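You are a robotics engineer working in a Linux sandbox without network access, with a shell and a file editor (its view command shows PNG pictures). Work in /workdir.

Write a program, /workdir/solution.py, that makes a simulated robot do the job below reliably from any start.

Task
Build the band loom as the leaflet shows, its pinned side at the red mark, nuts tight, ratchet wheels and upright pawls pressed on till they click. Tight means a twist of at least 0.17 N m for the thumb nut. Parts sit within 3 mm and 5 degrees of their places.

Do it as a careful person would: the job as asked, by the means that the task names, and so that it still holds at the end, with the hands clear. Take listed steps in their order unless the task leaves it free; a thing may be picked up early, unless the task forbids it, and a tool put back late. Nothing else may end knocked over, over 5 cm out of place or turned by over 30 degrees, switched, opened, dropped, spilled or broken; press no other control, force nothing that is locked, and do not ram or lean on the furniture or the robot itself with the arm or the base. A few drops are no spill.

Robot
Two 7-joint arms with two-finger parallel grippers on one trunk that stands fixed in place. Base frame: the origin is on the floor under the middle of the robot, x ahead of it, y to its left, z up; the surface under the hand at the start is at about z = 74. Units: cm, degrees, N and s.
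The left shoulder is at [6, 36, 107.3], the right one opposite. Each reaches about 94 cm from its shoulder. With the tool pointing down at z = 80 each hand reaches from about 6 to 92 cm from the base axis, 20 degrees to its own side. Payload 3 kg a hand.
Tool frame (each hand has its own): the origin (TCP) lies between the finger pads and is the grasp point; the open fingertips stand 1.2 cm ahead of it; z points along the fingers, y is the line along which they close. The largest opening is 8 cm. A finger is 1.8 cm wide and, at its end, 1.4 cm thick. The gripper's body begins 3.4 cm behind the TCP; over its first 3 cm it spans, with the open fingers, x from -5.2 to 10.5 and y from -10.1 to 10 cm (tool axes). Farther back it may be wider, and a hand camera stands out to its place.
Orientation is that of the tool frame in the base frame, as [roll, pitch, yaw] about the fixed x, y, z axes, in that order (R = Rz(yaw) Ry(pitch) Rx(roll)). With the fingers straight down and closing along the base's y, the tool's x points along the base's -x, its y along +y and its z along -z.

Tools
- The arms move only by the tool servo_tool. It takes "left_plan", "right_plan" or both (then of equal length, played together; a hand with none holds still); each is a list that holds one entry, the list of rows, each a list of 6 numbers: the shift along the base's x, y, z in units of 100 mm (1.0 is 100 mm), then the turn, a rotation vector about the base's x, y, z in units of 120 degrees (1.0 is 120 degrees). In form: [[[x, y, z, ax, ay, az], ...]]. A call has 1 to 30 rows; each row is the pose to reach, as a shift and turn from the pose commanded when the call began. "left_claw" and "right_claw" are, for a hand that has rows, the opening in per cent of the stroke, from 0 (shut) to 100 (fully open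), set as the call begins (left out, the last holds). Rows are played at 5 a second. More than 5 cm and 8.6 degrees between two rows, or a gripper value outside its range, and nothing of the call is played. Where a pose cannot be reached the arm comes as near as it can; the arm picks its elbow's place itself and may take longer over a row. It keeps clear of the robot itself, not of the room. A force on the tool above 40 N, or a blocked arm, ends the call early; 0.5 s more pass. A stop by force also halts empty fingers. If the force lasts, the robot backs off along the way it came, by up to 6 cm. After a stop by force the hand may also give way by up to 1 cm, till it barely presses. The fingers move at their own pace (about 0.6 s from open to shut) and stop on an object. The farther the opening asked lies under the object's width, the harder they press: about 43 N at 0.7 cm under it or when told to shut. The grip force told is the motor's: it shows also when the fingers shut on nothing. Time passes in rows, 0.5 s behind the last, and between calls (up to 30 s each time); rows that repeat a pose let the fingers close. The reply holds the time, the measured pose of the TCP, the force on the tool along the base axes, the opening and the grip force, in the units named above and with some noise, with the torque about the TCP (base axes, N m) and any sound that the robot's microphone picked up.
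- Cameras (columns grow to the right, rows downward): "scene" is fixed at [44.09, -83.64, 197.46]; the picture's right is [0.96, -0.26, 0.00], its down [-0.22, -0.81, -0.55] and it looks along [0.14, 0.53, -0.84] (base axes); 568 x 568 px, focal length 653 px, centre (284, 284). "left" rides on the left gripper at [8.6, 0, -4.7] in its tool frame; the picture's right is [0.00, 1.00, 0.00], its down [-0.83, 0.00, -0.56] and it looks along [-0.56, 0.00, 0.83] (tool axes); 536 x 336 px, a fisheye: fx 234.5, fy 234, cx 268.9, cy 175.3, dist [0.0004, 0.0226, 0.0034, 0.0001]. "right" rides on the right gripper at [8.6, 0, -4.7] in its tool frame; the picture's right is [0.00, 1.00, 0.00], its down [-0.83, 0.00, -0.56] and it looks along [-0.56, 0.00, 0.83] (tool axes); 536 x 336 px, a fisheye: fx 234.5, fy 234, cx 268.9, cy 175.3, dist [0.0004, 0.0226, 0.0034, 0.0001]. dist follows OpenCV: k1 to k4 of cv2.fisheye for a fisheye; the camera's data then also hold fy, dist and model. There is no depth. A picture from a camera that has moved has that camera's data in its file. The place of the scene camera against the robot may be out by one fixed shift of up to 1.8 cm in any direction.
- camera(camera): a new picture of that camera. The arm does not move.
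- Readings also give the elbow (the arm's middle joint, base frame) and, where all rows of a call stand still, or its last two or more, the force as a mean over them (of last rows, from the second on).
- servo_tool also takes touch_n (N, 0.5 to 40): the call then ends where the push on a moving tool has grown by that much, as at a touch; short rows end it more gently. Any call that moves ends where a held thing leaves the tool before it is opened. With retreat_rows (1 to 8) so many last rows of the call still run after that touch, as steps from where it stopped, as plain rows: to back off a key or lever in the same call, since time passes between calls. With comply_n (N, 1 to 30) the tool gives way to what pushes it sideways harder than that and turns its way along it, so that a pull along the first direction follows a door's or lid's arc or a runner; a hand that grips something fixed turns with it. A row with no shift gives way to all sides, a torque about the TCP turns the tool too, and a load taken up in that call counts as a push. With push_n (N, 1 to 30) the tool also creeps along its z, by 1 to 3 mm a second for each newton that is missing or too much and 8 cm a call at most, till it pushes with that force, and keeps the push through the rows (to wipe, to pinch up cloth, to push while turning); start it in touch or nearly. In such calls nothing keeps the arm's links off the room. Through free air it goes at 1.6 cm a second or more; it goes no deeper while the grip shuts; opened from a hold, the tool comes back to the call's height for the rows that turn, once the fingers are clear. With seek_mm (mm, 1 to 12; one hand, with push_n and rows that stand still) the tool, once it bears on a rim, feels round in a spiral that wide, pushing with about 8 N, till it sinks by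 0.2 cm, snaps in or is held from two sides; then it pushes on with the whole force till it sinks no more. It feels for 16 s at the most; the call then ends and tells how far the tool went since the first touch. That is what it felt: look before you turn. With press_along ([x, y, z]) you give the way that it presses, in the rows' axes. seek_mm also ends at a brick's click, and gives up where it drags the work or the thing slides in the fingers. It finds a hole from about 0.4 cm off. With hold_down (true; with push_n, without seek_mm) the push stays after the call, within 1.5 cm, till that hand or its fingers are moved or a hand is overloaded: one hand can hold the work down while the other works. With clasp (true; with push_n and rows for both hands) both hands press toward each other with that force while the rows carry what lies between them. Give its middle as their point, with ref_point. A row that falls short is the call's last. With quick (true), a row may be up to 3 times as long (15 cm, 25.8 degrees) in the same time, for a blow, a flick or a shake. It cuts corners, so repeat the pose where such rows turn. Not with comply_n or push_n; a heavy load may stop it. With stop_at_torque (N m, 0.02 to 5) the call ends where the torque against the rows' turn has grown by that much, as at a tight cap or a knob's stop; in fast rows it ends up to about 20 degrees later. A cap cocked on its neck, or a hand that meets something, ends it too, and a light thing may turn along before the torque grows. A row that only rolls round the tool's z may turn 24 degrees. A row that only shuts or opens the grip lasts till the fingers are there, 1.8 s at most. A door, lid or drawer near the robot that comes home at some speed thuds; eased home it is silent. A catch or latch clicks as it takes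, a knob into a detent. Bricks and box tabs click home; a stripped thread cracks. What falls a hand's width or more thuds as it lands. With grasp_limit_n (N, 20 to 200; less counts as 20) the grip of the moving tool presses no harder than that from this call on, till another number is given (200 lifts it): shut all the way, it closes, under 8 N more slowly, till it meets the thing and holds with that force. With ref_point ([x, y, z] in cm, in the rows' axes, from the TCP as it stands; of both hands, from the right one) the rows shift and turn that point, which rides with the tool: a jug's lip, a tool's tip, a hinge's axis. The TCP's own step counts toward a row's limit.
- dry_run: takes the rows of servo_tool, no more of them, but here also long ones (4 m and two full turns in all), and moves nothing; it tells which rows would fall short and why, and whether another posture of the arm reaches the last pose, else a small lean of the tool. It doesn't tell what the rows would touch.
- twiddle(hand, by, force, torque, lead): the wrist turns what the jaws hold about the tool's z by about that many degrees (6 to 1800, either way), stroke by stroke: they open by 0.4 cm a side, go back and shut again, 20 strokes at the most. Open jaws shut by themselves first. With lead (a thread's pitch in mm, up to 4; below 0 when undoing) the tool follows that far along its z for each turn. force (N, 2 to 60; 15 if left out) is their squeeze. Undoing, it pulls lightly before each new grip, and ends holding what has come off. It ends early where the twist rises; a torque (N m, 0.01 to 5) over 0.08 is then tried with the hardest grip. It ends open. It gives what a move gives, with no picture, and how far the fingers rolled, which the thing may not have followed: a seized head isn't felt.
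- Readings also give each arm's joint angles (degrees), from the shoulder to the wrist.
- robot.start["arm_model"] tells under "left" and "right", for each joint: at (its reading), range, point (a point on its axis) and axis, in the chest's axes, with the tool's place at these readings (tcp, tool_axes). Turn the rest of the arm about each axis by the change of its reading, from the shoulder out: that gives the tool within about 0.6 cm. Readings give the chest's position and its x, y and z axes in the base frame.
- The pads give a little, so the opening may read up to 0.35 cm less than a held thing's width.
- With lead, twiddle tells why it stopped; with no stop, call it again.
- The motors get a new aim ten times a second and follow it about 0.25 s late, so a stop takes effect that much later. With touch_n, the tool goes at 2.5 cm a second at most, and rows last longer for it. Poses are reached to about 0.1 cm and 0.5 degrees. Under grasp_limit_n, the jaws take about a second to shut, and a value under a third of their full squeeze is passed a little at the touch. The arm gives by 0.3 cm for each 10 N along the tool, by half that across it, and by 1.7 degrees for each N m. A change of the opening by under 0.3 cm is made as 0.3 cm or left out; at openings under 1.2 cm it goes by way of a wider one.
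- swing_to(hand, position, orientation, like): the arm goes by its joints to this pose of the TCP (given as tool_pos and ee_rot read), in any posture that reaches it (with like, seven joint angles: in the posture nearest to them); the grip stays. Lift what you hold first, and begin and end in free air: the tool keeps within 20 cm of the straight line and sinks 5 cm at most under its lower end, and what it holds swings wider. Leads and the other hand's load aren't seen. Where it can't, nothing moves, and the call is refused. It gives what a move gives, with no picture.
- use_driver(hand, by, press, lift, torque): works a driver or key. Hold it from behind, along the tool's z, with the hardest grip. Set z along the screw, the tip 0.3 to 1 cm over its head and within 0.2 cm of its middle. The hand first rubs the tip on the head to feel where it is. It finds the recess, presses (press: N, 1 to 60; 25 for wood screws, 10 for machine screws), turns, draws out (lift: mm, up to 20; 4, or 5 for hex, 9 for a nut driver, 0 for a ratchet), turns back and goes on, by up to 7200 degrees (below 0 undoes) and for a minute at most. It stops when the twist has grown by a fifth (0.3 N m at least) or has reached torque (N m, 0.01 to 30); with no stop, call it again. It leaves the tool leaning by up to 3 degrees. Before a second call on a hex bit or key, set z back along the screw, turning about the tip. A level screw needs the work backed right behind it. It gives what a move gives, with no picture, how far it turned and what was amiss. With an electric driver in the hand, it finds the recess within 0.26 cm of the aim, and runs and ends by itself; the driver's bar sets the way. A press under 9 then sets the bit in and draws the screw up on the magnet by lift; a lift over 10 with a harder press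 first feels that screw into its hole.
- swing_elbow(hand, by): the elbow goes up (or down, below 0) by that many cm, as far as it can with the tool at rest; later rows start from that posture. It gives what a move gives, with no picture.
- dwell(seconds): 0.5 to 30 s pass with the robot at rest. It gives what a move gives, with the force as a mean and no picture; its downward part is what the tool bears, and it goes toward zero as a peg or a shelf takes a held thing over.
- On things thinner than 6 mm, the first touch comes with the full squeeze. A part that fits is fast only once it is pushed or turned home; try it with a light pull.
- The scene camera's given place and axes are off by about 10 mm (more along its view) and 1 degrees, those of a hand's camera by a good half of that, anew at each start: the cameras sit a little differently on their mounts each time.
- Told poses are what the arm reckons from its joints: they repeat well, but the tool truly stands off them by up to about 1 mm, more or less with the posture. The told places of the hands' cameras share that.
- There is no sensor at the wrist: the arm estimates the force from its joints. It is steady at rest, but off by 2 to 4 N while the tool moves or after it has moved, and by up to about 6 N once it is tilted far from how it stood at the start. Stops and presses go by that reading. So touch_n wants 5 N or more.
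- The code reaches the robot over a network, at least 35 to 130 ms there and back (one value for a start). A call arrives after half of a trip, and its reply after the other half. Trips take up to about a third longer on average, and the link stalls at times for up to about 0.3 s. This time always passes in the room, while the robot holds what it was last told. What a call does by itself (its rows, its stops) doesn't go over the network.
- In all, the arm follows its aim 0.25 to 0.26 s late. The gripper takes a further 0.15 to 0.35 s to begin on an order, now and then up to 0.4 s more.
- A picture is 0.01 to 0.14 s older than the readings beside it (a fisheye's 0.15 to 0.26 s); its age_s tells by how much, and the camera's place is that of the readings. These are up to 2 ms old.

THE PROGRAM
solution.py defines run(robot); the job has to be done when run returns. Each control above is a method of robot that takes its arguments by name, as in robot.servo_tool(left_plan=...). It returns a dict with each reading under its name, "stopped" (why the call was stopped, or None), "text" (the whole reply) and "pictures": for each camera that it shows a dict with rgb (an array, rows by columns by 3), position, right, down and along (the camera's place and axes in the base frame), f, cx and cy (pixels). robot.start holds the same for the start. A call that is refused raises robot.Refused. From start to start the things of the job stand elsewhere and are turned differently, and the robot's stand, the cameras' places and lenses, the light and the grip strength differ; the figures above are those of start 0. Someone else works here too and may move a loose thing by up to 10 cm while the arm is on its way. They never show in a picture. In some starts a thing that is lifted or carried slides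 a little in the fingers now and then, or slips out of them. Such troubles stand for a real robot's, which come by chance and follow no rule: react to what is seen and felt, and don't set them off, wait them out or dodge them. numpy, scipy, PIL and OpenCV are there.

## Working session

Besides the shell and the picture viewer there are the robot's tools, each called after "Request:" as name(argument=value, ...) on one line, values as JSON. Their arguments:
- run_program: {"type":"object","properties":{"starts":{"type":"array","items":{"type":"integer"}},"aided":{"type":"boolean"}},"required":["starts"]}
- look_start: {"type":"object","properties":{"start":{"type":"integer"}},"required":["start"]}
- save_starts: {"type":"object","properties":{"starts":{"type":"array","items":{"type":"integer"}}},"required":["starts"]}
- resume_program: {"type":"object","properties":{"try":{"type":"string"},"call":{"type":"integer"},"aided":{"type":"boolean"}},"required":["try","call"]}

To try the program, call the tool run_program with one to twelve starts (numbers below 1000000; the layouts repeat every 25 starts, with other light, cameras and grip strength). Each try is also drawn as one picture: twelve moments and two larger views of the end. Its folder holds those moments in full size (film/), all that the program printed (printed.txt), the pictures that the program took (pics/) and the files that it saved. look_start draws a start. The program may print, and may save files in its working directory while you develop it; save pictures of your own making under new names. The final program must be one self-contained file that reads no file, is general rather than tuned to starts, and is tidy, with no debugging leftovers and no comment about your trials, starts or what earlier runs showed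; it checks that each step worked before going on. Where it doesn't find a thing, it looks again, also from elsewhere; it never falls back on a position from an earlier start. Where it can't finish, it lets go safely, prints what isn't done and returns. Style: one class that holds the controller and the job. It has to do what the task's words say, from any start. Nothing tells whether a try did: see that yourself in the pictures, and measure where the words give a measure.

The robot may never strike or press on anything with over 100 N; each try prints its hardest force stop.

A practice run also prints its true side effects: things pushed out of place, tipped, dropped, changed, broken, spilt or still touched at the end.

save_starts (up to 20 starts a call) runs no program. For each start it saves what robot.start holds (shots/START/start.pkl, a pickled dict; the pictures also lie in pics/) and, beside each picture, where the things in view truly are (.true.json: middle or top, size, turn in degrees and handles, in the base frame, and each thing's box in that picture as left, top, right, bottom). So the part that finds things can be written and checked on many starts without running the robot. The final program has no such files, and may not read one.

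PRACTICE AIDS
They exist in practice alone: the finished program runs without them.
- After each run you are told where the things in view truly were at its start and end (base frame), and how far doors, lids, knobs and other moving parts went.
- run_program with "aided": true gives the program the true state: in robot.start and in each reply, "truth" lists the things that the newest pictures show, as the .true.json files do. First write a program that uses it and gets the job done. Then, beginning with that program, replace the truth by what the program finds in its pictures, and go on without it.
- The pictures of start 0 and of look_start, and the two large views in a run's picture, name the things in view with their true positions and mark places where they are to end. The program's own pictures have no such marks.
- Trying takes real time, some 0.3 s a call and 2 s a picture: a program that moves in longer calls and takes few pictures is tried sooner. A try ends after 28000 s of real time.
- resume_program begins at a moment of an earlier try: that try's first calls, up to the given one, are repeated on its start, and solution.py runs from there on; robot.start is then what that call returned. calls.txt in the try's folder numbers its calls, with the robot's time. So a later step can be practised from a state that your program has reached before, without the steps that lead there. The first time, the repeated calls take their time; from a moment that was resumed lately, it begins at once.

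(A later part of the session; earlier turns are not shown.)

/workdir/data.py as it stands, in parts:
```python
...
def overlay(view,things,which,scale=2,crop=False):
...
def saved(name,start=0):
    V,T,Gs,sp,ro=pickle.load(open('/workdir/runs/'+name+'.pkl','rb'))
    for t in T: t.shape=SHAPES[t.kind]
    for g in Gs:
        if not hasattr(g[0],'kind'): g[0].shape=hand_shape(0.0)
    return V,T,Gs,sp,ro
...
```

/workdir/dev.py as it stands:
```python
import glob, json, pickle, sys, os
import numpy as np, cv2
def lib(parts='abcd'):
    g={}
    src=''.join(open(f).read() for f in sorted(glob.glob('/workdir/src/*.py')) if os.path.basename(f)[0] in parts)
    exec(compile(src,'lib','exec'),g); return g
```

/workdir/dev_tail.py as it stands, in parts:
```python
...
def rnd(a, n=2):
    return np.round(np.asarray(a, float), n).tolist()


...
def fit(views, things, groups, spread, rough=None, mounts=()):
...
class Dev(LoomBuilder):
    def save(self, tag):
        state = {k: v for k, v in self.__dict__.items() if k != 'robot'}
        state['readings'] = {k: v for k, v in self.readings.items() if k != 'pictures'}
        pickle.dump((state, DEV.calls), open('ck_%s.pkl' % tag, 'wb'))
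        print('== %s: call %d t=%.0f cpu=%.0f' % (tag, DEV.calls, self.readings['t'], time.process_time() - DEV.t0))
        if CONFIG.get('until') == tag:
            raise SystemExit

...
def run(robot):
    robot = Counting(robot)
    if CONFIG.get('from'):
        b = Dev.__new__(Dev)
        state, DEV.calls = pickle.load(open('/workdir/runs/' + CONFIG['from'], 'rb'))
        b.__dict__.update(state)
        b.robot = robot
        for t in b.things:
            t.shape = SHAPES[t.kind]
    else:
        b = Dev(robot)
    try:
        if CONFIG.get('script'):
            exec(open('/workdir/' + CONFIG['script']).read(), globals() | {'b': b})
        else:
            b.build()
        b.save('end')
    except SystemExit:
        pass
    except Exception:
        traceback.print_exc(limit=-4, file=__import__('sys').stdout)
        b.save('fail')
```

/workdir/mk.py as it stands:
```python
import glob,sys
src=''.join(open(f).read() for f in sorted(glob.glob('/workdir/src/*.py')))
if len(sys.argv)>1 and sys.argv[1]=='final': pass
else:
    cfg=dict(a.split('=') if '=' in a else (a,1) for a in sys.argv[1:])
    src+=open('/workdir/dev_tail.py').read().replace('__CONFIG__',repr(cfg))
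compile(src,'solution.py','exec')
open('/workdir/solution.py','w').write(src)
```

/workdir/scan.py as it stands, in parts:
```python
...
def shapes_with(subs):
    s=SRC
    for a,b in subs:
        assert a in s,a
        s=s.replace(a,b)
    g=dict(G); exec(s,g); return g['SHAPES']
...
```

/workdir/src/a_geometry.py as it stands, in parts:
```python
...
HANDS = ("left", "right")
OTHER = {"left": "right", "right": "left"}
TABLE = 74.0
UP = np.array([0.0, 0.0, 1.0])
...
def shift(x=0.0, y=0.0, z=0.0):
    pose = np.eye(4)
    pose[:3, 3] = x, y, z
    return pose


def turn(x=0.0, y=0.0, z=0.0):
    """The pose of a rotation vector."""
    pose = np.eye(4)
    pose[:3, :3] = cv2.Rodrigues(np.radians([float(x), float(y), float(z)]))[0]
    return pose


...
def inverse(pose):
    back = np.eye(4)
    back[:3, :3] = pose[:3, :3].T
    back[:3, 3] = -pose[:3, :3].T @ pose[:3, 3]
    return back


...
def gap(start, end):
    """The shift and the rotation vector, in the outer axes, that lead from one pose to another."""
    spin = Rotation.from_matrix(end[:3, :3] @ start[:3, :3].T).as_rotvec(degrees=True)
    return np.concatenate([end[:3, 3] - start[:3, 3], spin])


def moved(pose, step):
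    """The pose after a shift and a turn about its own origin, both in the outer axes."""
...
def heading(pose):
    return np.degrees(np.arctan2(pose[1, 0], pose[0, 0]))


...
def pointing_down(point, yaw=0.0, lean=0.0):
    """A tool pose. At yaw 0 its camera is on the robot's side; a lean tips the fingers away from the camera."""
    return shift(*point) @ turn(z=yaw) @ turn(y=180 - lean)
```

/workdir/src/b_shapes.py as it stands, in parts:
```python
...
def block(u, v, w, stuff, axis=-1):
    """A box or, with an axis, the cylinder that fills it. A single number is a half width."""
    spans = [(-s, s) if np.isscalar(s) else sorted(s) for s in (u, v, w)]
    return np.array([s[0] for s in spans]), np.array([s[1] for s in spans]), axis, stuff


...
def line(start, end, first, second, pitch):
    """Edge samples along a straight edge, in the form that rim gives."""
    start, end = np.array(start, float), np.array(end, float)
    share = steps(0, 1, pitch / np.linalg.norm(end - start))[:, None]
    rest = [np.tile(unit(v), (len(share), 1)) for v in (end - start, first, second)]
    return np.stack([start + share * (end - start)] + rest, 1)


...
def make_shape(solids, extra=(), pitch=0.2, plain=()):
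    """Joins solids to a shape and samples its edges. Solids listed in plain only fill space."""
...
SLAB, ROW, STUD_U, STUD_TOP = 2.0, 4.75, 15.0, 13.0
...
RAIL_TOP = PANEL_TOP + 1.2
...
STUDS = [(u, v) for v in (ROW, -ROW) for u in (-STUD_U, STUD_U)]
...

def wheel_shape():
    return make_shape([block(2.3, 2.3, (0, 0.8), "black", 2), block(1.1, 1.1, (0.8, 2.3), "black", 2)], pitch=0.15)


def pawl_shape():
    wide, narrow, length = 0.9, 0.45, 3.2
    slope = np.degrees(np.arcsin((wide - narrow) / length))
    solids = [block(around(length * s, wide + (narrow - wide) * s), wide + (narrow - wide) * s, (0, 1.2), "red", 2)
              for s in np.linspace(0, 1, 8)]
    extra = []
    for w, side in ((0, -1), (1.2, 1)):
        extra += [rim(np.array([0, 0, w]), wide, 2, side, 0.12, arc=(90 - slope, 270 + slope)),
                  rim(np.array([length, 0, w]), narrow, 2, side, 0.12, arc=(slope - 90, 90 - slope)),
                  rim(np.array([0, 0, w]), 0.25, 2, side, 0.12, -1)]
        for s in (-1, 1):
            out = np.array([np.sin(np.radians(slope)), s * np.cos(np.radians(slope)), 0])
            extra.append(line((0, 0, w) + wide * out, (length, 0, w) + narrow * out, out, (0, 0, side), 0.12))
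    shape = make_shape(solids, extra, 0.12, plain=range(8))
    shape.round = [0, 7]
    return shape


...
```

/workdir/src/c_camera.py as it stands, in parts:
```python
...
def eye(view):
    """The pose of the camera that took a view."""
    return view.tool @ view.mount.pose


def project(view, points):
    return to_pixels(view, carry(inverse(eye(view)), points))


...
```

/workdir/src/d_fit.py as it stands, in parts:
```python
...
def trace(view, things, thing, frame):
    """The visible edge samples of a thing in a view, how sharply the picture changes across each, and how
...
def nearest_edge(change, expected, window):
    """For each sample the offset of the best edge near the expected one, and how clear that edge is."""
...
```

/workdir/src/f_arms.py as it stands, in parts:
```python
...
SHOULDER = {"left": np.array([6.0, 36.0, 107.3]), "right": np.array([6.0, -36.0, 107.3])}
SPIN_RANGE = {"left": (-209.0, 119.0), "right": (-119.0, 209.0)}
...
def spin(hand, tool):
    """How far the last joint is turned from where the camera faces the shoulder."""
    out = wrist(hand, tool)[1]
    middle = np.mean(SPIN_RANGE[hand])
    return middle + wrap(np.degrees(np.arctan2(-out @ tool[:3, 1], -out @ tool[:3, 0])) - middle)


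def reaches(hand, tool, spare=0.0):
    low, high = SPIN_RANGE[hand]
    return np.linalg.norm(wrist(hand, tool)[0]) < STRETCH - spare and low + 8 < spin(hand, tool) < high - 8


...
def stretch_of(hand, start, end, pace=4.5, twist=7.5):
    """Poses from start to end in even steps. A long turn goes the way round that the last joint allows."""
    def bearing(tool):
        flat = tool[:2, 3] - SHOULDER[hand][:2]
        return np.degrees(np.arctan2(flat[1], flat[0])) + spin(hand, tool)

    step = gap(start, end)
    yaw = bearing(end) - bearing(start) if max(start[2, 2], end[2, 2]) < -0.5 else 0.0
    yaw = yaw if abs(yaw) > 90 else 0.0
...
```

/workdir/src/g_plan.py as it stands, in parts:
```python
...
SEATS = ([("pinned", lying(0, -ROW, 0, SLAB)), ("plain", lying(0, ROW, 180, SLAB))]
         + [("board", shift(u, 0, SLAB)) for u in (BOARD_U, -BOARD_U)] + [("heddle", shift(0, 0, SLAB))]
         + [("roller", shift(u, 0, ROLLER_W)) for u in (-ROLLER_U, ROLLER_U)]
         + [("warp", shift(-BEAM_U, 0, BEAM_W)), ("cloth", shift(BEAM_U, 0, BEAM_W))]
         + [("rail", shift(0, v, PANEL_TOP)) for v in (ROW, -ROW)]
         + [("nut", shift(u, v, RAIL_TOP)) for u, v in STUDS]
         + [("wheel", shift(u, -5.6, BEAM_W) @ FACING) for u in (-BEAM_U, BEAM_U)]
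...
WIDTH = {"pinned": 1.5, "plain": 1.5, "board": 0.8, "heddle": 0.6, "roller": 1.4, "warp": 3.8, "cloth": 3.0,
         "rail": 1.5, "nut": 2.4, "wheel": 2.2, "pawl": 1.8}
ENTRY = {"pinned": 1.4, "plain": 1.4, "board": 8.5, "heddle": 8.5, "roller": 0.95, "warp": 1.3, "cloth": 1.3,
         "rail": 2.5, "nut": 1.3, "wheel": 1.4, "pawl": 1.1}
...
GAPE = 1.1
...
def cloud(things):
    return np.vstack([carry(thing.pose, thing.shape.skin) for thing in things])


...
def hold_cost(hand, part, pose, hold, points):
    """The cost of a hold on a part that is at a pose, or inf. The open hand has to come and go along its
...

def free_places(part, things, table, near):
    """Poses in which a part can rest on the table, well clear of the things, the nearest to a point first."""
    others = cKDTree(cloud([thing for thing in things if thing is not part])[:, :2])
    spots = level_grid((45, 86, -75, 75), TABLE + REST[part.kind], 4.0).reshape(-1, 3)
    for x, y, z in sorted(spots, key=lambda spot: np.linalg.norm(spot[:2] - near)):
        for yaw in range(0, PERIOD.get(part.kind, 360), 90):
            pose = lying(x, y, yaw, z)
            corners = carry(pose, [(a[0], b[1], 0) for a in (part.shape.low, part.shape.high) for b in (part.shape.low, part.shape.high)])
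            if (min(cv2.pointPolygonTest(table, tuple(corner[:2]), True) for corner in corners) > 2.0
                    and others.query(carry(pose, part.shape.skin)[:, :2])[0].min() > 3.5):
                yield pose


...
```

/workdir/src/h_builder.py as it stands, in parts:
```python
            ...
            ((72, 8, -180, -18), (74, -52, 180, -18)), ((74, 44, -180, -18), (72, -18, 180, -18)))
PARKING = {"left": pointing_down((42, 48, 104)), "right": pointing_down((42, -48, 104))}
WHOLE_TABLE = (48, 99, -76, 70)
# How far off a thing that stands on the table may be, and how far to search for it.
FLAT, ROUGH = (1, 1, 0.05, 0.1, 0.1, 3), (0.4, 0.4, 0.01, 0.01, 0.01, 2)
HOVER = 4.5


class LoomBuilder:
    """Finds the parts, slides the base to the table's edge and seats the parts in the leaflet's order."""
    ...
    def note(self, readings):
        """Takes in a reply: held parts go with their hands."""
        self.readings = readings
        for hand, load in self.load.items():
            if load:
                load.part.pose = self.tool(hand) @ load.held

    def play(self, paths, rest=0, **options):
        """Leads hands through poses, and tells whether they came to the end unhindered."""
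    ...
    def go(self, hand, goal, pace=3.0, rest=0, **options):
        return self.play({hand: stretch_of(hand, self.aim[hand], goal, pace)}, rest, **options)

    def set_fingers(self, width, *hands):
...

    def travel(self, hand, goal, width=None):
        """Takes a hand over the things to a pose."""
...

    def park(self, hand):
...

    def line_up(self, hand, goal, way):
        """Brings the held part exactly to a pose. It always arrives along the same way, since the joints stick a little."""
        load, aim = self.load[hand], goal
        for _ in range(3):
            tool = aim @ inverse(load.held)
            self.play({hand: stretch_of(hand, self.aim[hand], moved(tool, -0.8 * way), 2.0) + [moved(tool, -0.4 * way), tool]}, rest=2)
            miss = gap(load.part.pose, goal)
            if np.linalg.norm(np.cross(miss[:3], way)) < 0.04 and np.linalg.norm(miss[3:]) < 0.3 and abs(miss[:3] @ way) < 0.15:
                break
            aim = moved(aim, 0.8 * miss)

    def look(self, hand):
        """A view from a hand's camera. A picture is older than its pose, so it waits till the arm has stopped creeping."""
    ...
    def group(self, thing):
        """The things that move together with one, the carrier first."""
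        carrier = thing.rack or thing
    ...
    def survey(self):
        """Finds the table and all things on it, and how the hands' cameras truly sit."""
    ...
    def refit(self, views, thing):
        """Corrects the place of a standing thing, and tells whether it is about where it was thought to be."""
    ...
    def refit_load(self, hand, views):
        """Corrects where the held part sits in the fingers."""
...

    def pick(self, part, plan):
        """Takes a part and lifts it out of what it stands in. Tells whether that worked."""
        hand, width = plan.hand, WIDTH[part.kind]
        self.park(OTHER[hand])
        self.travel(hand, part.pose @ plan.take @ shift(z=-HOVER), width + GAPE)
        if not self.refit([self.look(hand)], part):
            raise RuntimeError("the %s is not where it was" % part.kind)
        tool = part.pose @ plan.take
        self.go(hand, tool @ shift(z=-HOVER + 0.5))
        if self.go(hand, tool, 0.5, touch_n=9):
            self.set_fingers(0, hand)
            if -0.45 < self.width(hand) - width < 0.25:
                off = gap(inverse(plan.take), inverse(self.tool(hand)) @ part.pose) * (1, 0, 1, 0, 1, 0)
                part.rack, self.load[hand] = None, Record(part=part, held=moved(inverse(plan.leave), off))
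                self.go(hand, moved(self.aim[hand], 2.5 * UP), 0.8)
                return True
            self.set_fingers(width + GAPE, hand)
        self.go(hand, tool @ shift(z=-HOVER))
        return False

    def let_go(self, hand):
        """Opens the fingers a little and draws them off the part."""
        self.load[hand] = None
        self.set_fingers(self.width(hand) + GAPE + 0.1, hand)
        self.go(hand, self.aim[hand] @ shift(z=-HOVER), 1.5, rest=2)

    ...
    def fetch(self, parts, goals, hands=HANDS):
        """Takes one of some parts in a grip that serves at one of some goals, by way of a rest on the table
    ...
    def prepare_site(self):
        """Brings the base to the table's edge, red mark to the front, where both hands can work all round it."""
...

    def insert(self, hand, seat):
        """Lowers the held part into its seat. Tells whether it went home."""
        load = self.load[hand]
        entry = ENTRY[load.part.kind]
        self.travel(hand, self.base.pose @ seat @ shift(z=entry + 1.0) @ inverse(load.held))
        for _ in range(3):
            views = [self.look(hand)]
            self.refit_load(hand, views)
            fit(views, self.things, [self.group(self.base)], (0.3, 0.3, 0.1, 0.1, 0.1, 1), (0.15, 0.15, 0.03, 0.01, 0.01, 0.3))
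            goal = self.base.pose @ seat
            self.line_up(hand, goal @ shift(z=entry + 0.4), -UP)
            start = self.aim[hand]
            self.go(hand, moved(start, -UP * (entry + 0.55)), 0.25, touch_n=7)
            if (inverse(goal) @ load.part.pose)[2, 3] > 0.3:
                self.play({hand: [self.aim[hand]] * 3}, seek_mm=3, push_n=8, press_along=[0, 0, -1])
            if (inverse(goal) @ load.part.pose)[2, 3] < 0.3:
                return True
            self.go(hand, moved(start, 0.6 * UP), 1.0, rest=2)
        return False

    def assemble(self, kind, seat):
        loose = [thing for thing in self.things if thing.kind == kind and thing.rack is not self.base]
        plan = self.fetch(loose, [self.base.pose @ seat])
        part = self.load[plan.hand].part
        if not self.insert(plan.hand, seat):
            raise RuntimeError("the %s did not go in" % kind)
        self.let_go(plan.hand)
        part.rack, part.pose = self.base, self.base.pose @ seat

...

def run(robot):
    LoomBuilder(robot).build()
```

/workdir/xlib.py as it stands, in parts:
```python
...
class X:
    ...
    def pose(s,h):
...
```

```bash
cd /workdir && python3 - <<'EOF'
import re
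p='src/h_builder.py'; s=open(p).read()
s=s.replace('''PARKING = {"left": pointing_down((42, 48, 104)), "right": pointing_down((42, -48, 104))}
''','''PARKING = {"left": pointing_down((48, 47, 105)), "right": pointing_down((48, -47, 105))}
# Where a hand ends up when it swings from pointing down to pointing ahead, and the joint angles for both.
AHEAD = {"left": pointing_down((54, 8, 104), 180, -90), "right": pointing_down((54, -8, 104), 180, -90)}
DOWN_POSTURE, AHEAD_POSTURE = [-6, -18, -6, 140, -3, 58, -10], [45, 5, 0, 145, -130, 68, -18]
''')
a=s.index('    def pick(self, part, plan):'); b=s.index('    def let_go(self, hand):')
s=s[:a]+'''    def grasp(self, hand, part, take):
        """Shuts a hand on a part. Tells whether it has it."""
        width = WIDTH[part.kind]
        self.travel(hand, part.pose @ take @ shift(z=-HOVER), width + GAPE)
        if not self.refit([self.look(hand)], part):
            raise RuntimeError("the %s is not where it was" % part.kind)
        tool = part.pose @ take
        self.go(hand, tool @ shift(z=-HOVER + 0.5))
        if self.go(hand, tool, 0.5, touch_n=9):
            self.set_fingers(0, hand)
            if -0.45 < self.width(hand) - width < 0.25:
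                return True
            self.set_fingers(width + GAPE, hand)
        self.go(hand, tool @ shift(z=-HOVER))
        return False

    def pick(self, part, plan):
        """Takes a part and lifts it out of what it stands in. Tells whether that worked."""
        hand = plan.hand
        self.park(OTHER[hand])
        if not self.grasp(hand, part, plan.take):
            return False
        off = gap(inverse(plan.take), inverse(self.tool(hand)) @ part.pose) * (1, 0, 1, 0, 1, 0)
        part.rack, self.load[hand] = None, Record(part=part, held=moved(inverse(plan.leave), off))
        self.go(hand, moved(self.aim[hand], 2.5 * UP), 0.8)
        return True

'''+s[b:]
s=s.replace('''    def line_up(self, hand, goal, way):''','''    def swing(self, hand, goal, posture):
        angles = Rotation.from_matrix(goal[:3, :3]).as_euler("xyz", degrees=True)
        self.note(self.robot.swing_to(hand=hand, position=goal[:3, 3].tolist(), orientation=angles.tolist(), like=posture))
        self.aim[hand] = self.tool(hand)

    def line_up(self, hand, goal, way):''')
a=s.index('    def insert(self, hand, seat):'); b=s.index('def run(robot)')
s=s[:a]+'''    def hover(self, hand, seat):
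        """Brings the held part before its seat."""
        load = self.load[hand]
        self.travel(hand, self.base.pose @ seat @ shift(z=ENTRY[load.part.kind] + 1.0) @ inverse(load.held))

    def insert(self, hand, seat, force=8):
        """Leads the held part into its seat, feeling round for it if need be. Tells whether it went home."""
        load = self.load[hand]
        entry, short = ENTRY[load.part.kind], THREAD if load.part.kind == "nut" else 0.0
        for _ in range(3):
            views = [self.look(hand)]
            self.refit_load(hand, views)
            fit(views, self.things, [self.group(self.base)], (0.3, 0.3, 0.04, 0.04, 0.04, 1), (0.2, 0.2, 0.01, 0.01, 0.01, 0.4))
            goal = self.base.pose @ seat
            way = -goal[:3, 2]
            self.line_up(hand, goal @ shift(z=entry + 0.4), way)
            start = self.aim[hand]
            self.go(hand, moved(start, way * (entry - short + 0.55)), 0.25, touch_n=7)
            if (inverse(goal) @ load.part.pose)[2, 3] > short + 0.3 or force > 8:
                self.play({hand: [self.aim[hand]] * 3}, seek_mm=3, push_n=force, press_along=way.tolist())
            if (inverse(goal) @ load.part.pose)[2, 3] < short + 0.3:
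                return True
            self.go(hand, moved(start, -0.6 * way), 1.0, rest=2)
        return False

    def loose(self, kind):
        return [thing for thing in self.things if thing.kind == kind and thing.rack is not self.base]

    def lower_in(self, kind, seat):
        """Takes a part and lowers it into its seat. Gives the hand, which still holds it."""
        hand = self.fetch(self.loose(kind), [self.base.pose @ seat]).hand
        self.hover(hand, seat)
        if not self.insert(hand, seat):
            raise RuntimeError("the %s did not go in" % kind)
        return hand

    def seated(self, hand, seat):
        """Notes that the held part is now in its seat."""
        part, self.load[hand] = self.load[hand].part, None
        part.rack, part.pose = self.base, self.base.pose @ seat
        return part

    def set_in(self, kind, seat):
        hand = self.lower_in(kind, seat)
        self.seated(hand, seat)
        self.let_go(hand)

    # ------------------------------------------------------------ nuts

    def turn_nut(self, hand, centre, strokes):
        """Turns a nut clockwise, in strokes as long as the wrist allows, and stops early if it resists."""
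        def rolls(first, last):
            return [pointing_down((*centre[:2], TABLE + RAIL_TOP + 1.6), bearing(hand, centre) + angle)
                    for angle in np.linspace(first, last, int(abs(last - first) / 23) + 2)]

        high = SPIN_RANGE[hand][1] - 20
        for _ in range(strokes):
            self.set_fingers(WIDTH["nut"] + GAPE, hand)
            self.play({hand: rolls(spin(hand, self.aim[hand]), high)}, rest=1)
            self.set_fingers(0, hand)
            if abs(self.width(hand) - WIDTH["nut"]) > 0.3:
                raise RuntimeError("a nut came off its stud")
            if not self.play({hand: rolls(high, high - STROKE)}, stop_at_torque=0.3):
                break

    def tighten(self, hand, centre, turns):
        """Runs a nut down, which has about so many turns to go, till the wrist feels the twist asked for."""
        for _ in range(4):
            self.turn_nut(hand, centre, int(turns * 360 / STROKE) + 2)
            self.set_fingers(WIDTH["nut"] + GAPE, hand)
            self.go(hand, moved(self.aim[hand], 0.15 * UP))
            self.note(self.robot.twiddle(hand=hand, by=90, lead=10 * PITCH, torque=TIGHT))
            self.aim[hand] = self.tool(hand)
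            if "torque asked" in (self.readings["stopped"] or ""):
                return
        raise RuntimeError("a nut does not come tight")

    def screw_down(self, kind, first_seat, second_seat):
        """Fastens one rail. A lone nut would lever the rail up, so the first stays loose till the second is tight."""
        hand = self.lower_in(kind, first_seat)
        centre, nut = self.load[hand].part.pose[:3, 3], self.seated(hand, first_seat)
        self.turn_nut(hand, centre, int((THREAD - 0.13) / PITCH * 360 / STROKE))
        self.let_go(hand)
        second = self.lower_in(kind, second_seat)
        centre = self.load[second].part.pose[:3, 3]
        self.seated(second, second_seat)
        self.tighten(second, centre, THREAD / PITCH)
        self.let_go(second)
        self.park(OTHER[hand])
        tool = pointing_down(nut.pose[:3, 3] + 1.7 * UP, bearing(hand, nut.pose[:3, 3]) + np.mean(SPIN_RANGE[hand]))
        if not self.grasp(hand, nut, inverse(nut.pose) @ tool):
            raise RuntimeError("a nut could not be taken to tighten it")
        self.tighten(hand, nut.pose[:3, 3], 1.5)
        self.let_go(hand)

    # ------------------------------------------------------------ wheels and pawls

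    def press_on(self, kind, seat):
        """One hand presses a part on from the front, while the other holds the loom by the rail behind it."""
        rail = max((thing for thing in self.things if thing.kind == "rail"), key=lambda thing: thing.pose[0, 3])
        backing = plan_backing(rail, self.base.pose @ seat, self.things)
        hand = self.fetch(self.loose(kind), [self.base.pose @ seat], [OTHER[holder] for holder in backing]).hand
        holder = OTHER[hand]
        self.park(hand)
        self.swing(hand, AHEAD[hand], AHEAD_POSTURE)
        self.hover(hand, seat)
        if not self.grasp(holder, rail, backing[holder]):
            raise RuntimeError("the loom could not be held")
        if not self.insert(hand, seat, 28):
            raise RuntimeError("the %s did not go on" % kind)
        self.seated(hand, seat)
        self.let_go(hand, 3.0)
        self.let_go(holder)
        self.park(holder)
        self.travel(hand, AHEAD[hand])
        self.swing(hand, PARKING[hand], DOWN_POSTURE)

    def build(self):
        self.survey()
        self.prepare_site()
        for kind, *seats in SEATS:
            self.assemble(kind, *seats)

    def assemble(self, kind, *seats):
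        {"nut": self.screw_down, "wheel": self.press_on, "pawl": self.press_on}.get(kind, self.set_in)(kind, *seats)


'''+s[b:]
s=s.replace('''    def let_go(self, hand):
        """Opens the fingers a little and draws them off the part."""
        self.load[hand] = None
        self.set_fingers(self.width(hand) + GAPE + 0.1, hand)
        self.go(hand, self.aim[hand] @ shift(z=-HOVER), 1.5, rest=2)''','''    def let_go(self, hand, back=HOVER):
        """Opens the fingers a little and draws them off the part."""
        self.load[hand] = None
        self.set_fingers(self.width(hand) + GAPE + 0.1, hand)
        self.go(hand, self.aim[hand] @ shift(z=-back), 1.5, rest=2)''')
s=s.replace("HOVER = 4.5\n","""HOVER = 4.5
# A nut slides on till this far over the rail; then its thread's pitch, a stroke's angle and the twist to reach (N m).
THREAD, PITCH, STROKE, TIGHT = 0.6, 0.1, 280, 0.22
""")
open(p,'w').write(s)

p='src/g_plan.py'; s=open(p).read()
s=s.replace('''         + [("nut", shift(u, v, RAIL_TOP)) for u, v in STUDS]''','''         + [("nut", shift(-STUD_U, v, RAIL_TOP), shift(STUD_U, v, RAIL_TOP)) for v in (ROW, -ROW)]''')
s=s.replace('''def free_places(''','''def plan_backing(rail, goal, things):
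    """For each hand that can hold the rail right behind a goal, the tool's pose in the rail's frame."""
    points, found = cloud([thing for thing in things if thing is not rail]), {}
    u = np.copysign(6.5, (inverse(rail.pose) @ goal)[0, 3])
    for hand in HANDS:
        tries = [pointing_down((u, 0, 1.55), yaw, lean) for yaw in (0, 180) for lean in (0, 8, -8)]
        costs = [hold_cost(hand, rail, rail.pose, hold, points) + 50 * (1 + hold[2, 2]) for hold in tries]
        if min(costs) < np.inf:
            found[hand] = tries[np.argmin(costs)]
    return found


def free_places(''')
open(p,'w').write(s)

p='src/f_arms.py'; s=open(p).read()
s=s.replace('''def reaches(''','''def bearing(hand, point):
    """The heading from the shoulder to a point."""
    return np.degrees(np.arctan2(point[1] - SHOULDER[hand][1], point[0] - SHOULDER[hand][0]))


def reaches(''')
s=s.replace('''    def bearing(tool):
        flat = tool[:2, 3] - SHOULDER[hand][:2]
        return np.degrees(np.arctan2(flat[1], flat[0])) + spin(hand, tool)

    step = gap(start, end)
    yaw = bearing(end) - bearing(start) if''','''    step, (first, last) = gap(start, end), (bearing(hand, tool[:3, 3]) + spin(hand, tool) for tool in (start, end))
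    yaw = last - first if''')
open(p,'w').write(s)

p='dev_tail.py'; s=open(p).read()
a=s.index('    def assemble(self, kind, seat):'); b=s.index('    def pick(self, part, plan):')
s=s[:a]+'''    def assemble(self, kind, *seats):
        k = [i for i, s in enumerate(SEATS) if s[1] is seats[0]][0]
        if k >= self.sited:
            self.save('%02d' % k)
            print('   seat', kind)
            super().assemble(kind, *seats)
            self.sited = k + 1

'''+s[b:]
a=s.index('    def let_go(self, hand):'); b=s.index('    def line_up(')
s=s[:a]+'''    def seated(self, hand, seat):
        p = self.load[hand].part
        print('   seated %s off %s' % (p.kind, rnd(gap(np.eye(4), inverse(self.base.pose @ seat) @ p.pose)[:3])))
        return super().seated(hand, seat)

'''+s[b:]
s=s.replace("    except Exception:\n","    except Exception:\n        print('FAILED')\n")
open(p,'w').write(s)
EOF
python3 mk.py save from=012_start0/ck_11.pkl until=13 && grep -n "STUDS" src/*.py
```

```text
src/b_shapes.py:122:STUDS = [(u, v) for v in (ROW, -ROW) for u in (-STUD_U, STUD_U)]
src/b_shapes.py:130:    for u, v in STUDS:
src/g_plan.py:212:        for u, v in STUDS:
```

Request:
resume_program(try="012_start0", call=299)

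```text
start 0: the program ran to its end; ended at 1284 s after 295 calls; force stops 0; side effects: none; picture: runs/022_start0/film.png
truly, at the start (base frame, cm): loom base middle [72.5, -10.0, 80.5], turned -90.0 degrees; pinned side panel middle [72.3, 11.2, 79.3], turned -1.0 degrees; plain side panel middle [72.4, 17.8, 79.3], turned 179.0 degrees; end board middle [77.9, 38.6, 76.9], turned -91.0 degrees; end board middle [77.8, 33.9, 76.9], turned -91.0 degrees; rigid heddle middle [77.7, 28.9, 82.2], turned -91.0 degrees; warp beam middle [70.6, -32.0, 76.9], turned -98.0 degrees; guide roller middle [69.6, -44.0, 76.9], turned -98.0 degrees; top rail middle [54.9, -3.0, 74.6], turned -89.0 degrees; cloth beam middle [69.8, -38.0, 76.9], turned -98.0 degrees; guide roller middle [68.9, -49.0, 76.9], turned -98.0 degrees; top rail middle [61.4, -9.1, 74.6], turned -86.0 degrees; ratchet wheel middle [86.9, -21.6, 75.1], turned -8.0 degrees; pawl middle [56.0, 25.8, 74.6], turned 6.0 degrees; ratchet wheel middle [88.0, -45.1, 75.1], turned -48.0 degrees; pawl middle [67.1, 33.0, 74.6], turned -54.0 degrees
truly, at the end (base frame, cm): loom base middle [59.3, -8.8, 80.5], turned -90.0 degrees; pinned side panel middle [54.0, -8.8, 79.5], turned -90.0 degrees; plain side panel middle [64.0, -8.8, 79.5], turned 90.0 degrees; end board middle [59.2, -21.1, 78.5], turned 90.0 degrees; end board middle [59.3, 3.3, 78.5], turned 90.0 degrees; rigid heddle middle [59.2, -8.8, 83.8], turned -90.0 degrees; warp beam middle [58.5, 1.0, 83.7], turned -90.0 degrees; guide roller middle [59.1, -13.6, 83.9], turned -90.0 degrees; top rail middle [54.5, -8.8, 85.1], turned -90.0 degrees; cloth beam middle [58.6, -18.6, 83.7], turned -90.0 degrees; guide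 roller middle [59.2, -4.1, 83.9], turned -90.0 degrees; top rail middle [64.0, -8.8, 85.1], turned -90.0 degrees; ratchet wheel middle [86.9, -21.6, 75.1], turned -8.0 degrees; pawl middle [56.0, 25.8, 74.6], turned 6.0 degrees; ratchet wheel middle [88.0, -45.1, 75.1], turned -48.0 degrees; pawl middle [67.1, 33.0, 74.6], turned -54.0 degrees
-0.19, -0.01, 0.49]
   pick nut right at [60.1, -50.7, 75.4] z[-0.0, 0.0, -1.0] cost 1.3 -> [54.8, -24.3, 85.8]
   #502 fit10 nut share 0.87 n65 step [0.07, 0.16, -0.03, -0.01, 0.01, -0.73]
   #502 colour nut 0.94 n122
   #509 fit11 held nut share 0.86 n62 step [-0.09, 0.01, -0.07, 0.01, 0.2, -0.05]
   #509 fit12 base share 0.80 n657 step [-0.18, -0.09, -0.04, 0.01, -0.01, 0.09]
   #510 lined up in 1: miss [0.026, 0.002, 0.041, 0.189, 0.002, 0.185]
   #511 servo_tool {'touch_n': 7} stop=stopped in row 4 (right hand): the force on the tool changed by as muc r p[54.67, -24.17, 88.41] F[1.5, 0.3, 0.1] w2.35
   #512 servo_tool {'seek_mm': 3, 'push_n': 8, 'press_along': [0.0018305550736624021, 0.0012973018223866673, -0.9999974830348854]} stop=stopped in row 3 (right hand): it sank and bears again, or is held fro r p[54.55, -23.9, 87.69] F[3.4, 0.7, 1.1] w2.35
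   #512 TEXT the right tool went since the first touch: [-0.14, 0.25, -0.72] | stopped in row 3 (right hand): it sank and bears again, or is held from two sides; the commanded pose is now the measured one
   seated nut off [-0.28, -0.15, 0.55]
   #559 servo_tool {'stop_at_torque': 0.3} stop=stopped in row 4 (right hand): the torque grew by the amount asked; th r p[54.45, -23.84, 87.27] F[0.3, 1.1, 1.0] w2.35
   #562 twiddle {'hand': 'right', 'by': 90, 'lead': 1.0, 'torque': 0.22} stop=the twist at the wrist rose to the torque asked for r p[54.47, -23.8, 87.41] F[1.6, 0.5, -0.3] w3.78
   #562 TEXT fingers rolled: 30.0 | strokes: 2 | stopped: the twist at the wrist rose to the torque asked for
   #567 fit13 base share 0.72 n551 step [-0.24, 0.04, -0.01, 0.13, -0.02, -0.59]
   #567 colour nut 0.96 n77
   #581 servo_tool {'stop_at_torque': 0.3} stop=stopped in row 5 (right hand): the torque grew by the amount asked; th r p[54.61, 6.17, 87.19] F[1.3, 2.0, 0.7] w2.35
   #584 twiddle {'hand': 'right', 'by': 90, 'lead': 1.0, 'torque': 0.22} stop=- r p[54.64, 6.17, 87.32] F[1.6, 0.2, 0.9] w3.78
   #584 TEXT fingers rolled: 90.0 | strokes: 3
   #589 servo_tool {'stop_at_torque': 0.3} stop=stopped in row 4 (right hand): the torque grew by the amount asked; th r p[54.57, 6.15, 87.32] F[1.3, -1.3, 0.5] w2.35
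   #592 twiddle {'hand': 'right', 'by': 90, 'lead': 1.0, 'torque': 0.22} stop=the twist at the wrist rose to the torque asked for r p[54.58, 6.17, 87.44] F[1.9, 0.3, 0.1] w3.78
   #592 TEXT fingers rolled: 1.0 | strokes: 2 | stopped: the twist at the wrist rose to the torque asked for
== 13: call 594 t=1284 cpu=22
```

```bash
cd /workdir && grep -v -e colour -e "TEXT fingers" runs/022_start0/printed.txt | cut -c1-150 | grep -e "^==" -e twiddle -e torque -e "first touch" -e seated | head -30; tail -2 runs/022_start0/calls.txt; python3 mk.py save verbose text from=022_start0/ck_13.pkl until=14
```

```text
== 11: call 299 t=631 cpu=0
   #313 TEXT the right tool went since the first touch: [-0.03, 0.29, -0.71] | stopped in row 3 (right hand): it sank and bears again, or is held from
   seated nut off [-0.31, -0.04, 0.49]
   #366 TEXT the right tool went since the first touch: [-0.06, 0.2, -0.71] | stopped in row 3 (right hand): it sank and bears again, or is held from 
   seated nut off [-0.2, -0.04, 0.49]
   #413 servo_tool {'stop_at_torque': 0.3} stop=stopped in row 6 (right hand): the torque grew by the amount asked; th r p[64.3, -24.35, 87.14] F[0.5,
   #416 twiddle {'hand': 'right', 'by': 90, 'lead': 1.0, 'torque': 0.22} stop=the twist at the wrist rose to the torque asked for r p[64.25, -24.32, 8
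   #435 servo_tool {'stop_at_torque': 0.3} stop=stopped in row 4 (right hand): the torque grew by the amount asked; th r p[64.09, 5.71, 87.2] F[2.5, -
   #438 twiddle {'hand': 'right', 'by': 90, 'lead': 1.0, 'torque': 0.22} stop=- r p[64.1, 5.72, 87.36] F[1.5, 0.0, 1.1] w3.78
   #443 servo_tool {'stop_at_torque': 0.3} stop=stopped in row 4 (right hand): the torque grew by the amount asked; th r p[64.03, 5.68, 87.3] F[0.9, -
   #446 twiddle {'hand': 'right', 'by': 90, 'lead': 1.0, 'torque': 0.22} stop=the twist at the wrist rose to the torque asked for r p[64.03, 5.7, 87.4
== 12: call 448 t=963 cpu=13
   #462 TEXT the right tool went since the first touch: [-0.04, 0.2, -0.71] | stopped in row 3 (right hand): it sank and bears again, or is held from 
   seated nut off [-0.19, -0.01, 0.49]
   #512 TEXT the right tool went since the first touch: [-0.14, 0.25, -0.72] | stopped in row 3 (right hand): it sank and bears again, or is held from
   seated nut off [-0.28, -0.15, 0.55]
   #559 servo_tool {'stop_at_torque': 0.3} stop=stopped in row 4 (right hand): the torque grew by the amount asked; th r p[54.45, -23.84, 87.27] F[0.3
   #562 twiddle {'hand': 'right', 'by': 90, 'lead': 1.0, 'torque': 0.22} stop=the twist at the wrist rose to the torque asked for r p[54.47, -23.8, 87
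   #581 servo_tool {'stop_at_torque': 0.3} stop=stopped in row 5 (right hand): the torque grew by the amount asked; th r p[54.61, 6.17, 87.19] F[1.3, 
   #584 twiddle {'hand': 'right', 'by': 90, 'lead': 1.0, 'torque': 0.22} stop=- r p[54.64, 6.17, 87.32] F[1.6, 0.2, 0.9] w3.78
   #589 servo_tool {'stop_at_torque': 0.3} stop=stopped in row 4 (right hand): the torque grew by the amount asked; th r p[54.57, 6.15, 87.32] F[1.3, 
   #592 twiddle {'hand': 'right', 'by': 90, 'lead': 1.0, 'torque': 0.22} stop=the twist at the wrist rose to the torque asked for r p[54.58, 6.17, 87.
== 13: call 594 t=1284 cpu=22
593 1282.2 s servo_tool
594 1283.8 s servo_tool
```

Request:
resume_program(try="022_start0", call=594)

```text
start 0: the program ran to its end; ended at 1294 s after 4 calls; force stops 0; side effects: none; picture: runs/023_start0/film.png
truly, at the start (base frame, cm): loom base middle [72.5, -10.0, 80.5], turned -90.0 degrees; pinned side panel middle [72.3, 11.2, 79.3], turned -1.0 degrees; plain side panel middle [72.4, 17.8, 79.3], turned 179.0 degrees; end board middle [77.9, 38.6, 76.9], turned -91.0 degrees; end board middle [77.8, 33.9, 76.9], turned -91.0 degrees; rigid heddle middle [77.7, 28.9, 82.2], turned -91.0 degrees; warp beam middle [70.6, -32.0, 76.9], turned -98.0 degrees; guide roller middle [69.6, -44.0, 76.9], turned -98.0 degrees; top rail middle [54.9, -3.0, 74.6], turned -89.0 degrees; cloth beam middle [69.8, -38.0, 76.9], turned -98.0 degrees; guide roller middle [68.9, -49.0, 76.9], turned -98.0 degrees; top rail middle [61.4, -9.1, 74.6], turned -86.0 degrees; ratchet wheel middle [86.9, -21.6, 75.1], turned -8.0 degrees; pawl middle [56.0, 25.8, 74.6], turned 6.0 degrees; ratchet wheel middle [88.0, -45.1, 75.1], turned -48.0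 degrees; pawl middle [67.1, 33.0, 74.6], turned -54.0 degrees
truly, at the end (base frame, cm): loom base middle [59.3, -8.8, 80.5], turned -90.0 degrees; pinned side panel middle [54.0, -8.8, 79.5], turned -90.0 degrees; plain side panel middle [64.0, -8.8, 79.5], turned 90.0 degrees; end board middle [59.2, -21.1, 78.5], turned 90.0 degrees; rigid heddle middle [59.2, -8.8, 83.8], turned -90.0 degrees; warp beam middle [58.5, 1.0, 83.7], turned -90.0 degrees; guide roller middle [59.1, -13.6, 83.9], turned -90.0 degrees; top rail middle [54.5, -8.8, 85.1], turned -90.0 degrees; cloth beam middle [58.6, -18.6, 83.7], turned -90.0 degrees; guide roller middle [59.2, -4.1, 83.9], turned -90.0 degrees; top rail middle [64.0, -8.8, 85.1], turned -90.0 degrees; ratchet wheel middle [86.9, -21.6, 75.1], turned -8.0 degrees; pawl middle [56.0, 25.8, 74.6], turned 6.0 degrees; ratchet wheel middle [88.0, -45.1, 75.1], turned -48.0 degrees; pawl middle [67.1, 33.0, 74.6], turned -54.0 degrees; thumb nut middle [54.5, 6.2, 86.3], turned -111.0 degrees
== 13: call 594 t=1284 cpu=1
   seat wheel
   pick wheel right at [87.0, -21.6, 76.4] z[0.3, 0.09, -0.95] cost 2.9 -> [53.8, 1.0, 83.8]
   #595 servo_tool {'right_claw': 41.25} stop=- r p[82.18, -18.85, 89.07] F[1.5, 1.4, 1.6] w3.30
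   #596 servo_tool {'right_claw': 41.25} stop=- r p[85.59, -22.01, 80.64] F[0.5, 1.0, 0.5] w3.30
   #598 fit0 wheel share 0.48 n64 step [0.09, 0.08, 0.02, 0.01, -0.01, -0.1]
FAILED
Traceback (most recent call last):
  File "solution.py", line 1207, in fetch
    if self.pick(part, plan):
       ~~~~~~~~~^^^^^^^^^^^^
  File "solution.py", line 1477, in pick
    return super().pick(part, plan)
           ~~~~~~~~~~~~^^^^^^^^^^^^
  File "solution.py", line 1175, in pick
    if not self.grasp(hand, part, plan.take):
           ~~~~~~~~~~^^^^^^^^^^^^^^^^^^^^^^^
  File "solution.py", line 1160, in grasp
    raise RuntimeError("the %s is not where it was" % part.kind)
RuntimeError: the wheel is not where it was
== fail: call 598 t=1294 cpu=2
```

```bash
cd /workdir && cat > t23.py <<'EOF'
from data import *
V,T,Gs,sp,ro=saved('023_start0/fit_598_0')
fit(V,T,Gs,sp,ro)
v=V[0]; w=Gs[0][0]
c=project(v,w.pose[:3,3]+[0,0,1]).astype(int); a=c-70
raw=cv2.resize(v.rgb[a[1]:a[1]+140,a[0]:a[0]+140,::-1],None,fx=5,fy=5,interpolation=cv2.INTER_CUBIC)
br=np.clip((raw/255.)**0.6*330,0,255).astype(np.uint8)
o=overlay(v,T,[w],5)[a[1]*5:a[1]*5+700,a[0]*5:a[0]*5+700]
cv2.imwrite('v/a.jpg',np.hstack([br,o]))
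EOF
python3 t23.py; cat scan.py
```

```text
from data import *
SRC=open('src/b_shapes.py').read()
def shapes_with(subs):
    s=SRC
    for a,b in subs:
        assert a in s,a
        s=s.replace(a,b)
    g=dict(G); exec(s,g); return g['SHAPES']
def score(names,subs,kinds,start=None,each=False,spread=None):
    S=shapes_with(subs); tot=n=0; steps=[]
    for name in names:
        V,T,Gs,sp,ro=saved(name)
        if start is not None: remount(V,start)
        for t in T: t.shape=S[t.kind]
        p=Gs[0][0].pose.copy()
        fit(V,T,Gs,spread or sp,ro)
        if each: fit(V,T,[[t] for t in Gs[0]],(.1,.1,.05,.1,.1,.3))
        steps.append(gap(np.eye(4),inverse(p)@Gs[0][0].pose).round(2).tolist())
        for t in Gs[0]:
            if getattr(t,'kind','') in kinds:
                for v in V:
                    tr=trace(v,T,t,t.pose)
                    if tr is None: continue
                    f,c=nearest_edge(tr.change,np.zeros(len(tr.weight)),2.5); tot+=(tr.weight*c*np.exp(-f**2/2/.4**2)).sum(); n+=tr.weight.sum()
    return round(tot/n,3),steps
```

View /workdir/v/a.jpg

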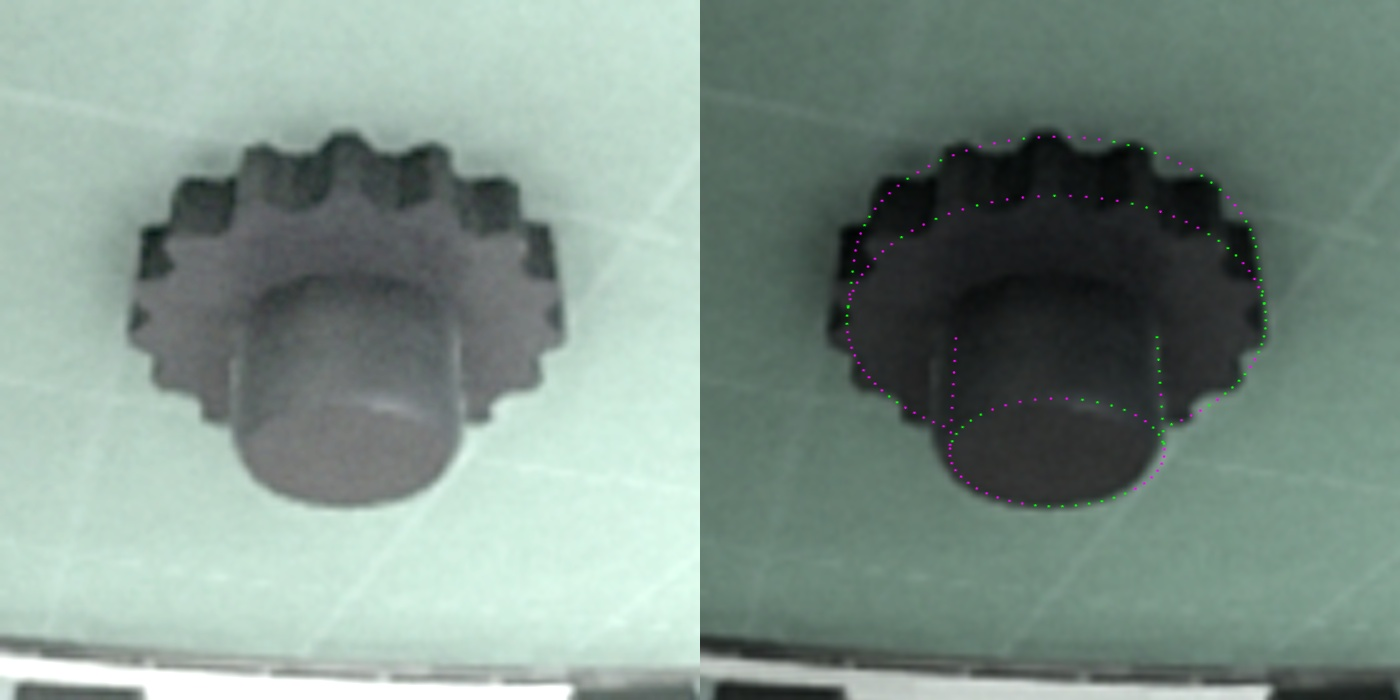

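```bash
cd /workdir && python3 - <<'EOF'
p='src/b_shapes.py'; s=open(p).read()
a=s.index('def wheel_shape():'); b=s.index('def pawl_shape():')
s=s[:a]+'''def wheel_shape():
    corners = [radius * turn(z=middle + angle)[:3, 0] for middle in np.arange(0, 360, 22.5)
               for radius, angle in ((2.1, -8.0), (2.4, -2.0), (2.4, 2.0), (2.1, 8.0))]
    teeth = [line(a + w * UP, b + w * UP, np.cross(b - a, UP), side * UP, 0.15)
             for a, b in zip(corners, corners[1:] + corners[:1]) for w, side in ((0, -1), (0.8, 1))]
    return make_shape([block(2.1, 2.1, (0, 0.8), "black", 2), block(1.2, 1.2, (0.8, 2.3), "black", 2)], teeth, 0.15, plain=(0,))


'''+s[b:]
open(p,'w').write(s)
EOF
cat > t23.py <<'EOF'
from scan import *
def run(subs,show=False):
    S=shapes_with(subs); best=(0,)
    for yaw in (0,7.5,-7.5):
        V,T,Gs,sp,ro=saved('023_start0/fit_598_0')
        w=Gs[0][0]; w.shape=S['wheel']; w.pose=w.pose@turn(z=yaw)
        r=fit(V,T,Gs,sp,ro)[0]
        tr=trace(V[0],T,w,w.pose); f,c=nearest_edge(tr.change,np.zeros(len(tr.weight)),2.5)
        sc=(tr.weight*c*np.exp(-f**2/2/.5**2)).sum()/tr.weight.sum()
        if sc>best[0]: best=(sc,r.share,V,T,w)
    sc,sh,V,T,w=best
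    if show:
        v=V[0]; c=project(v,w.pose[:3,3]+[0,0,1]).astype(int); a=c-55
        v.rgb=np.clip((v.rgb/255.)**0.6*330,0,255).astype(np.uint8)
        cv2.imwrite('v/a.jpg',overlay(v,T,[w],7)[a[1]*7:a[1]*7+770,a[0]*7:a[0]*7+770])
    return round(sc,3),round(sh,2),w.pose[:3,3].round(2).tolist(),round(heading(w.pose),1)
print(run([],True))
for r in (2.0,2.05,2.15): print('root',r,run([('(2.1, -8.0)','(%s, -8.0)'%r),('(2.1, 8.0)','(%s, 8.0)'%r)]))
for r in (6,7,9,10): print('rootang',r,run([('(2.1, -8.0)','(2.1, -%s)'%r),('(2.1, 8.0)','(2.1, %s)'%r)]))
for r in (1,3): print('tipang',r,run([('(2.4, -2.0), (2.4, 2.0)','(2.4, -%s), (2.4, %s)'%(r,r))]))
for r in (2.35,2.45): print('tip',r,run([('(2.4, -2.0), (2.4, 2.0)','(%s, -2), (%s, 2)'%(r,r))]))
for r in (0.6,0.7,0.9): print('thick',r,run([('(0.8, 1))]','(%s, 1))]'%r)]))
for r in (1.15,1.25): print('hub',r,run([('block(1.2, 1.2, (0.8, 2.3)','block(%s, %s, (0.8, 2.3)'%(r,r))]))
for r in (2.1,2.2,2.4): print('top',r,run([('(0.8, 2.3)','(0.8, %s)'%r)]))
EOF
python3 t23.py
```

```text
(np.float64(0.513), np.float64(0.67), [87.08, -21.63, 73.99], np.float64(-4.9))
root 2.0 (np.float64(0.368), np.float64(0.51), [87.06, -21.61, 73.99], np.float64(-4.5))
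root 2.05 (np.float64(0.425), np.float64(0.59), [87.06, -21.63, 73.99], np.float64(17.6))
root 2.15 (np.float64(0.565), np.float64(0.75), [87.1, -21.6, 73.99], np.float64(-4.6))
rootang 6 (np.float64(0.439), np.float64(0.61), [87.05, -21.64, 74.0], np.float64(-4.9))
rootang 7 (np.float64(0.483), np.float64(0.66), [87.05, -21.62, 74.0], np.float64(-4.6))
rootang 9 (np.float64(0.537), np.float64(0.73), [87.07, -21.61, 74.01], np.float64(17.7))
rootang 10 (np.float64(0.55), np.float64(0.76), [87.08, -21.61, 74.01], np.float64(-4.7))
tipang 1 (np.float64(0.499), np.float64(0.64), [87.06, -21.64, 74.0], np.float64(-4.7))
tipang 3 (np.float64(0.511), np.float64(0.72), [87.1, -21.62, 73.99], np.float64(-4.8))
tip 2.35 (np.float64(0.498), np.float64(0.64), [87.05, -21.64, 74.0], np.float64(-4.7))
tip 2.45 (np.float64(0.486), np.float64(0.69), [87.09, -21.62, 73.99], np.float64(-4.7))
thick 0.6 (np.float64(0.407), np.float64(0.52), [87.08, -21.6, 73.99], np.float64(-4.3))
thick 0.7 (np.float64(0.41), np.float64(0.56), [87.09, -21.6, 73.98], np.float64(-4.4))
thick 0.9 (np.float64(0.45), np.float64(0.59), [87.07, -21.62, 73.99], np.float64(-4.4))
hub 1.15 (np.float64(0.534), np.float64(0.69), [87.06, -21.64, 74.01], np.float64(-4.9))
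hub 1.25 (np.float64(0.478), np.float64(0.63), [87.09, -21.62, 73.98], np.float64(-4.7))
top 2.1 (np.float64(0.47), np.float64(0.64), [87.03, -21.64, 74.04], np.float64(-4.8))
top 2.2 (np.float64(0.501), np.float64(0.7), [87.01, -21.64, 74.06], np.float64(-4.8))
top 2.4 (np.float64(0.444), np.float64(0.61), [87.05, -21.64, 74.02], np.float64(-4.8))
```

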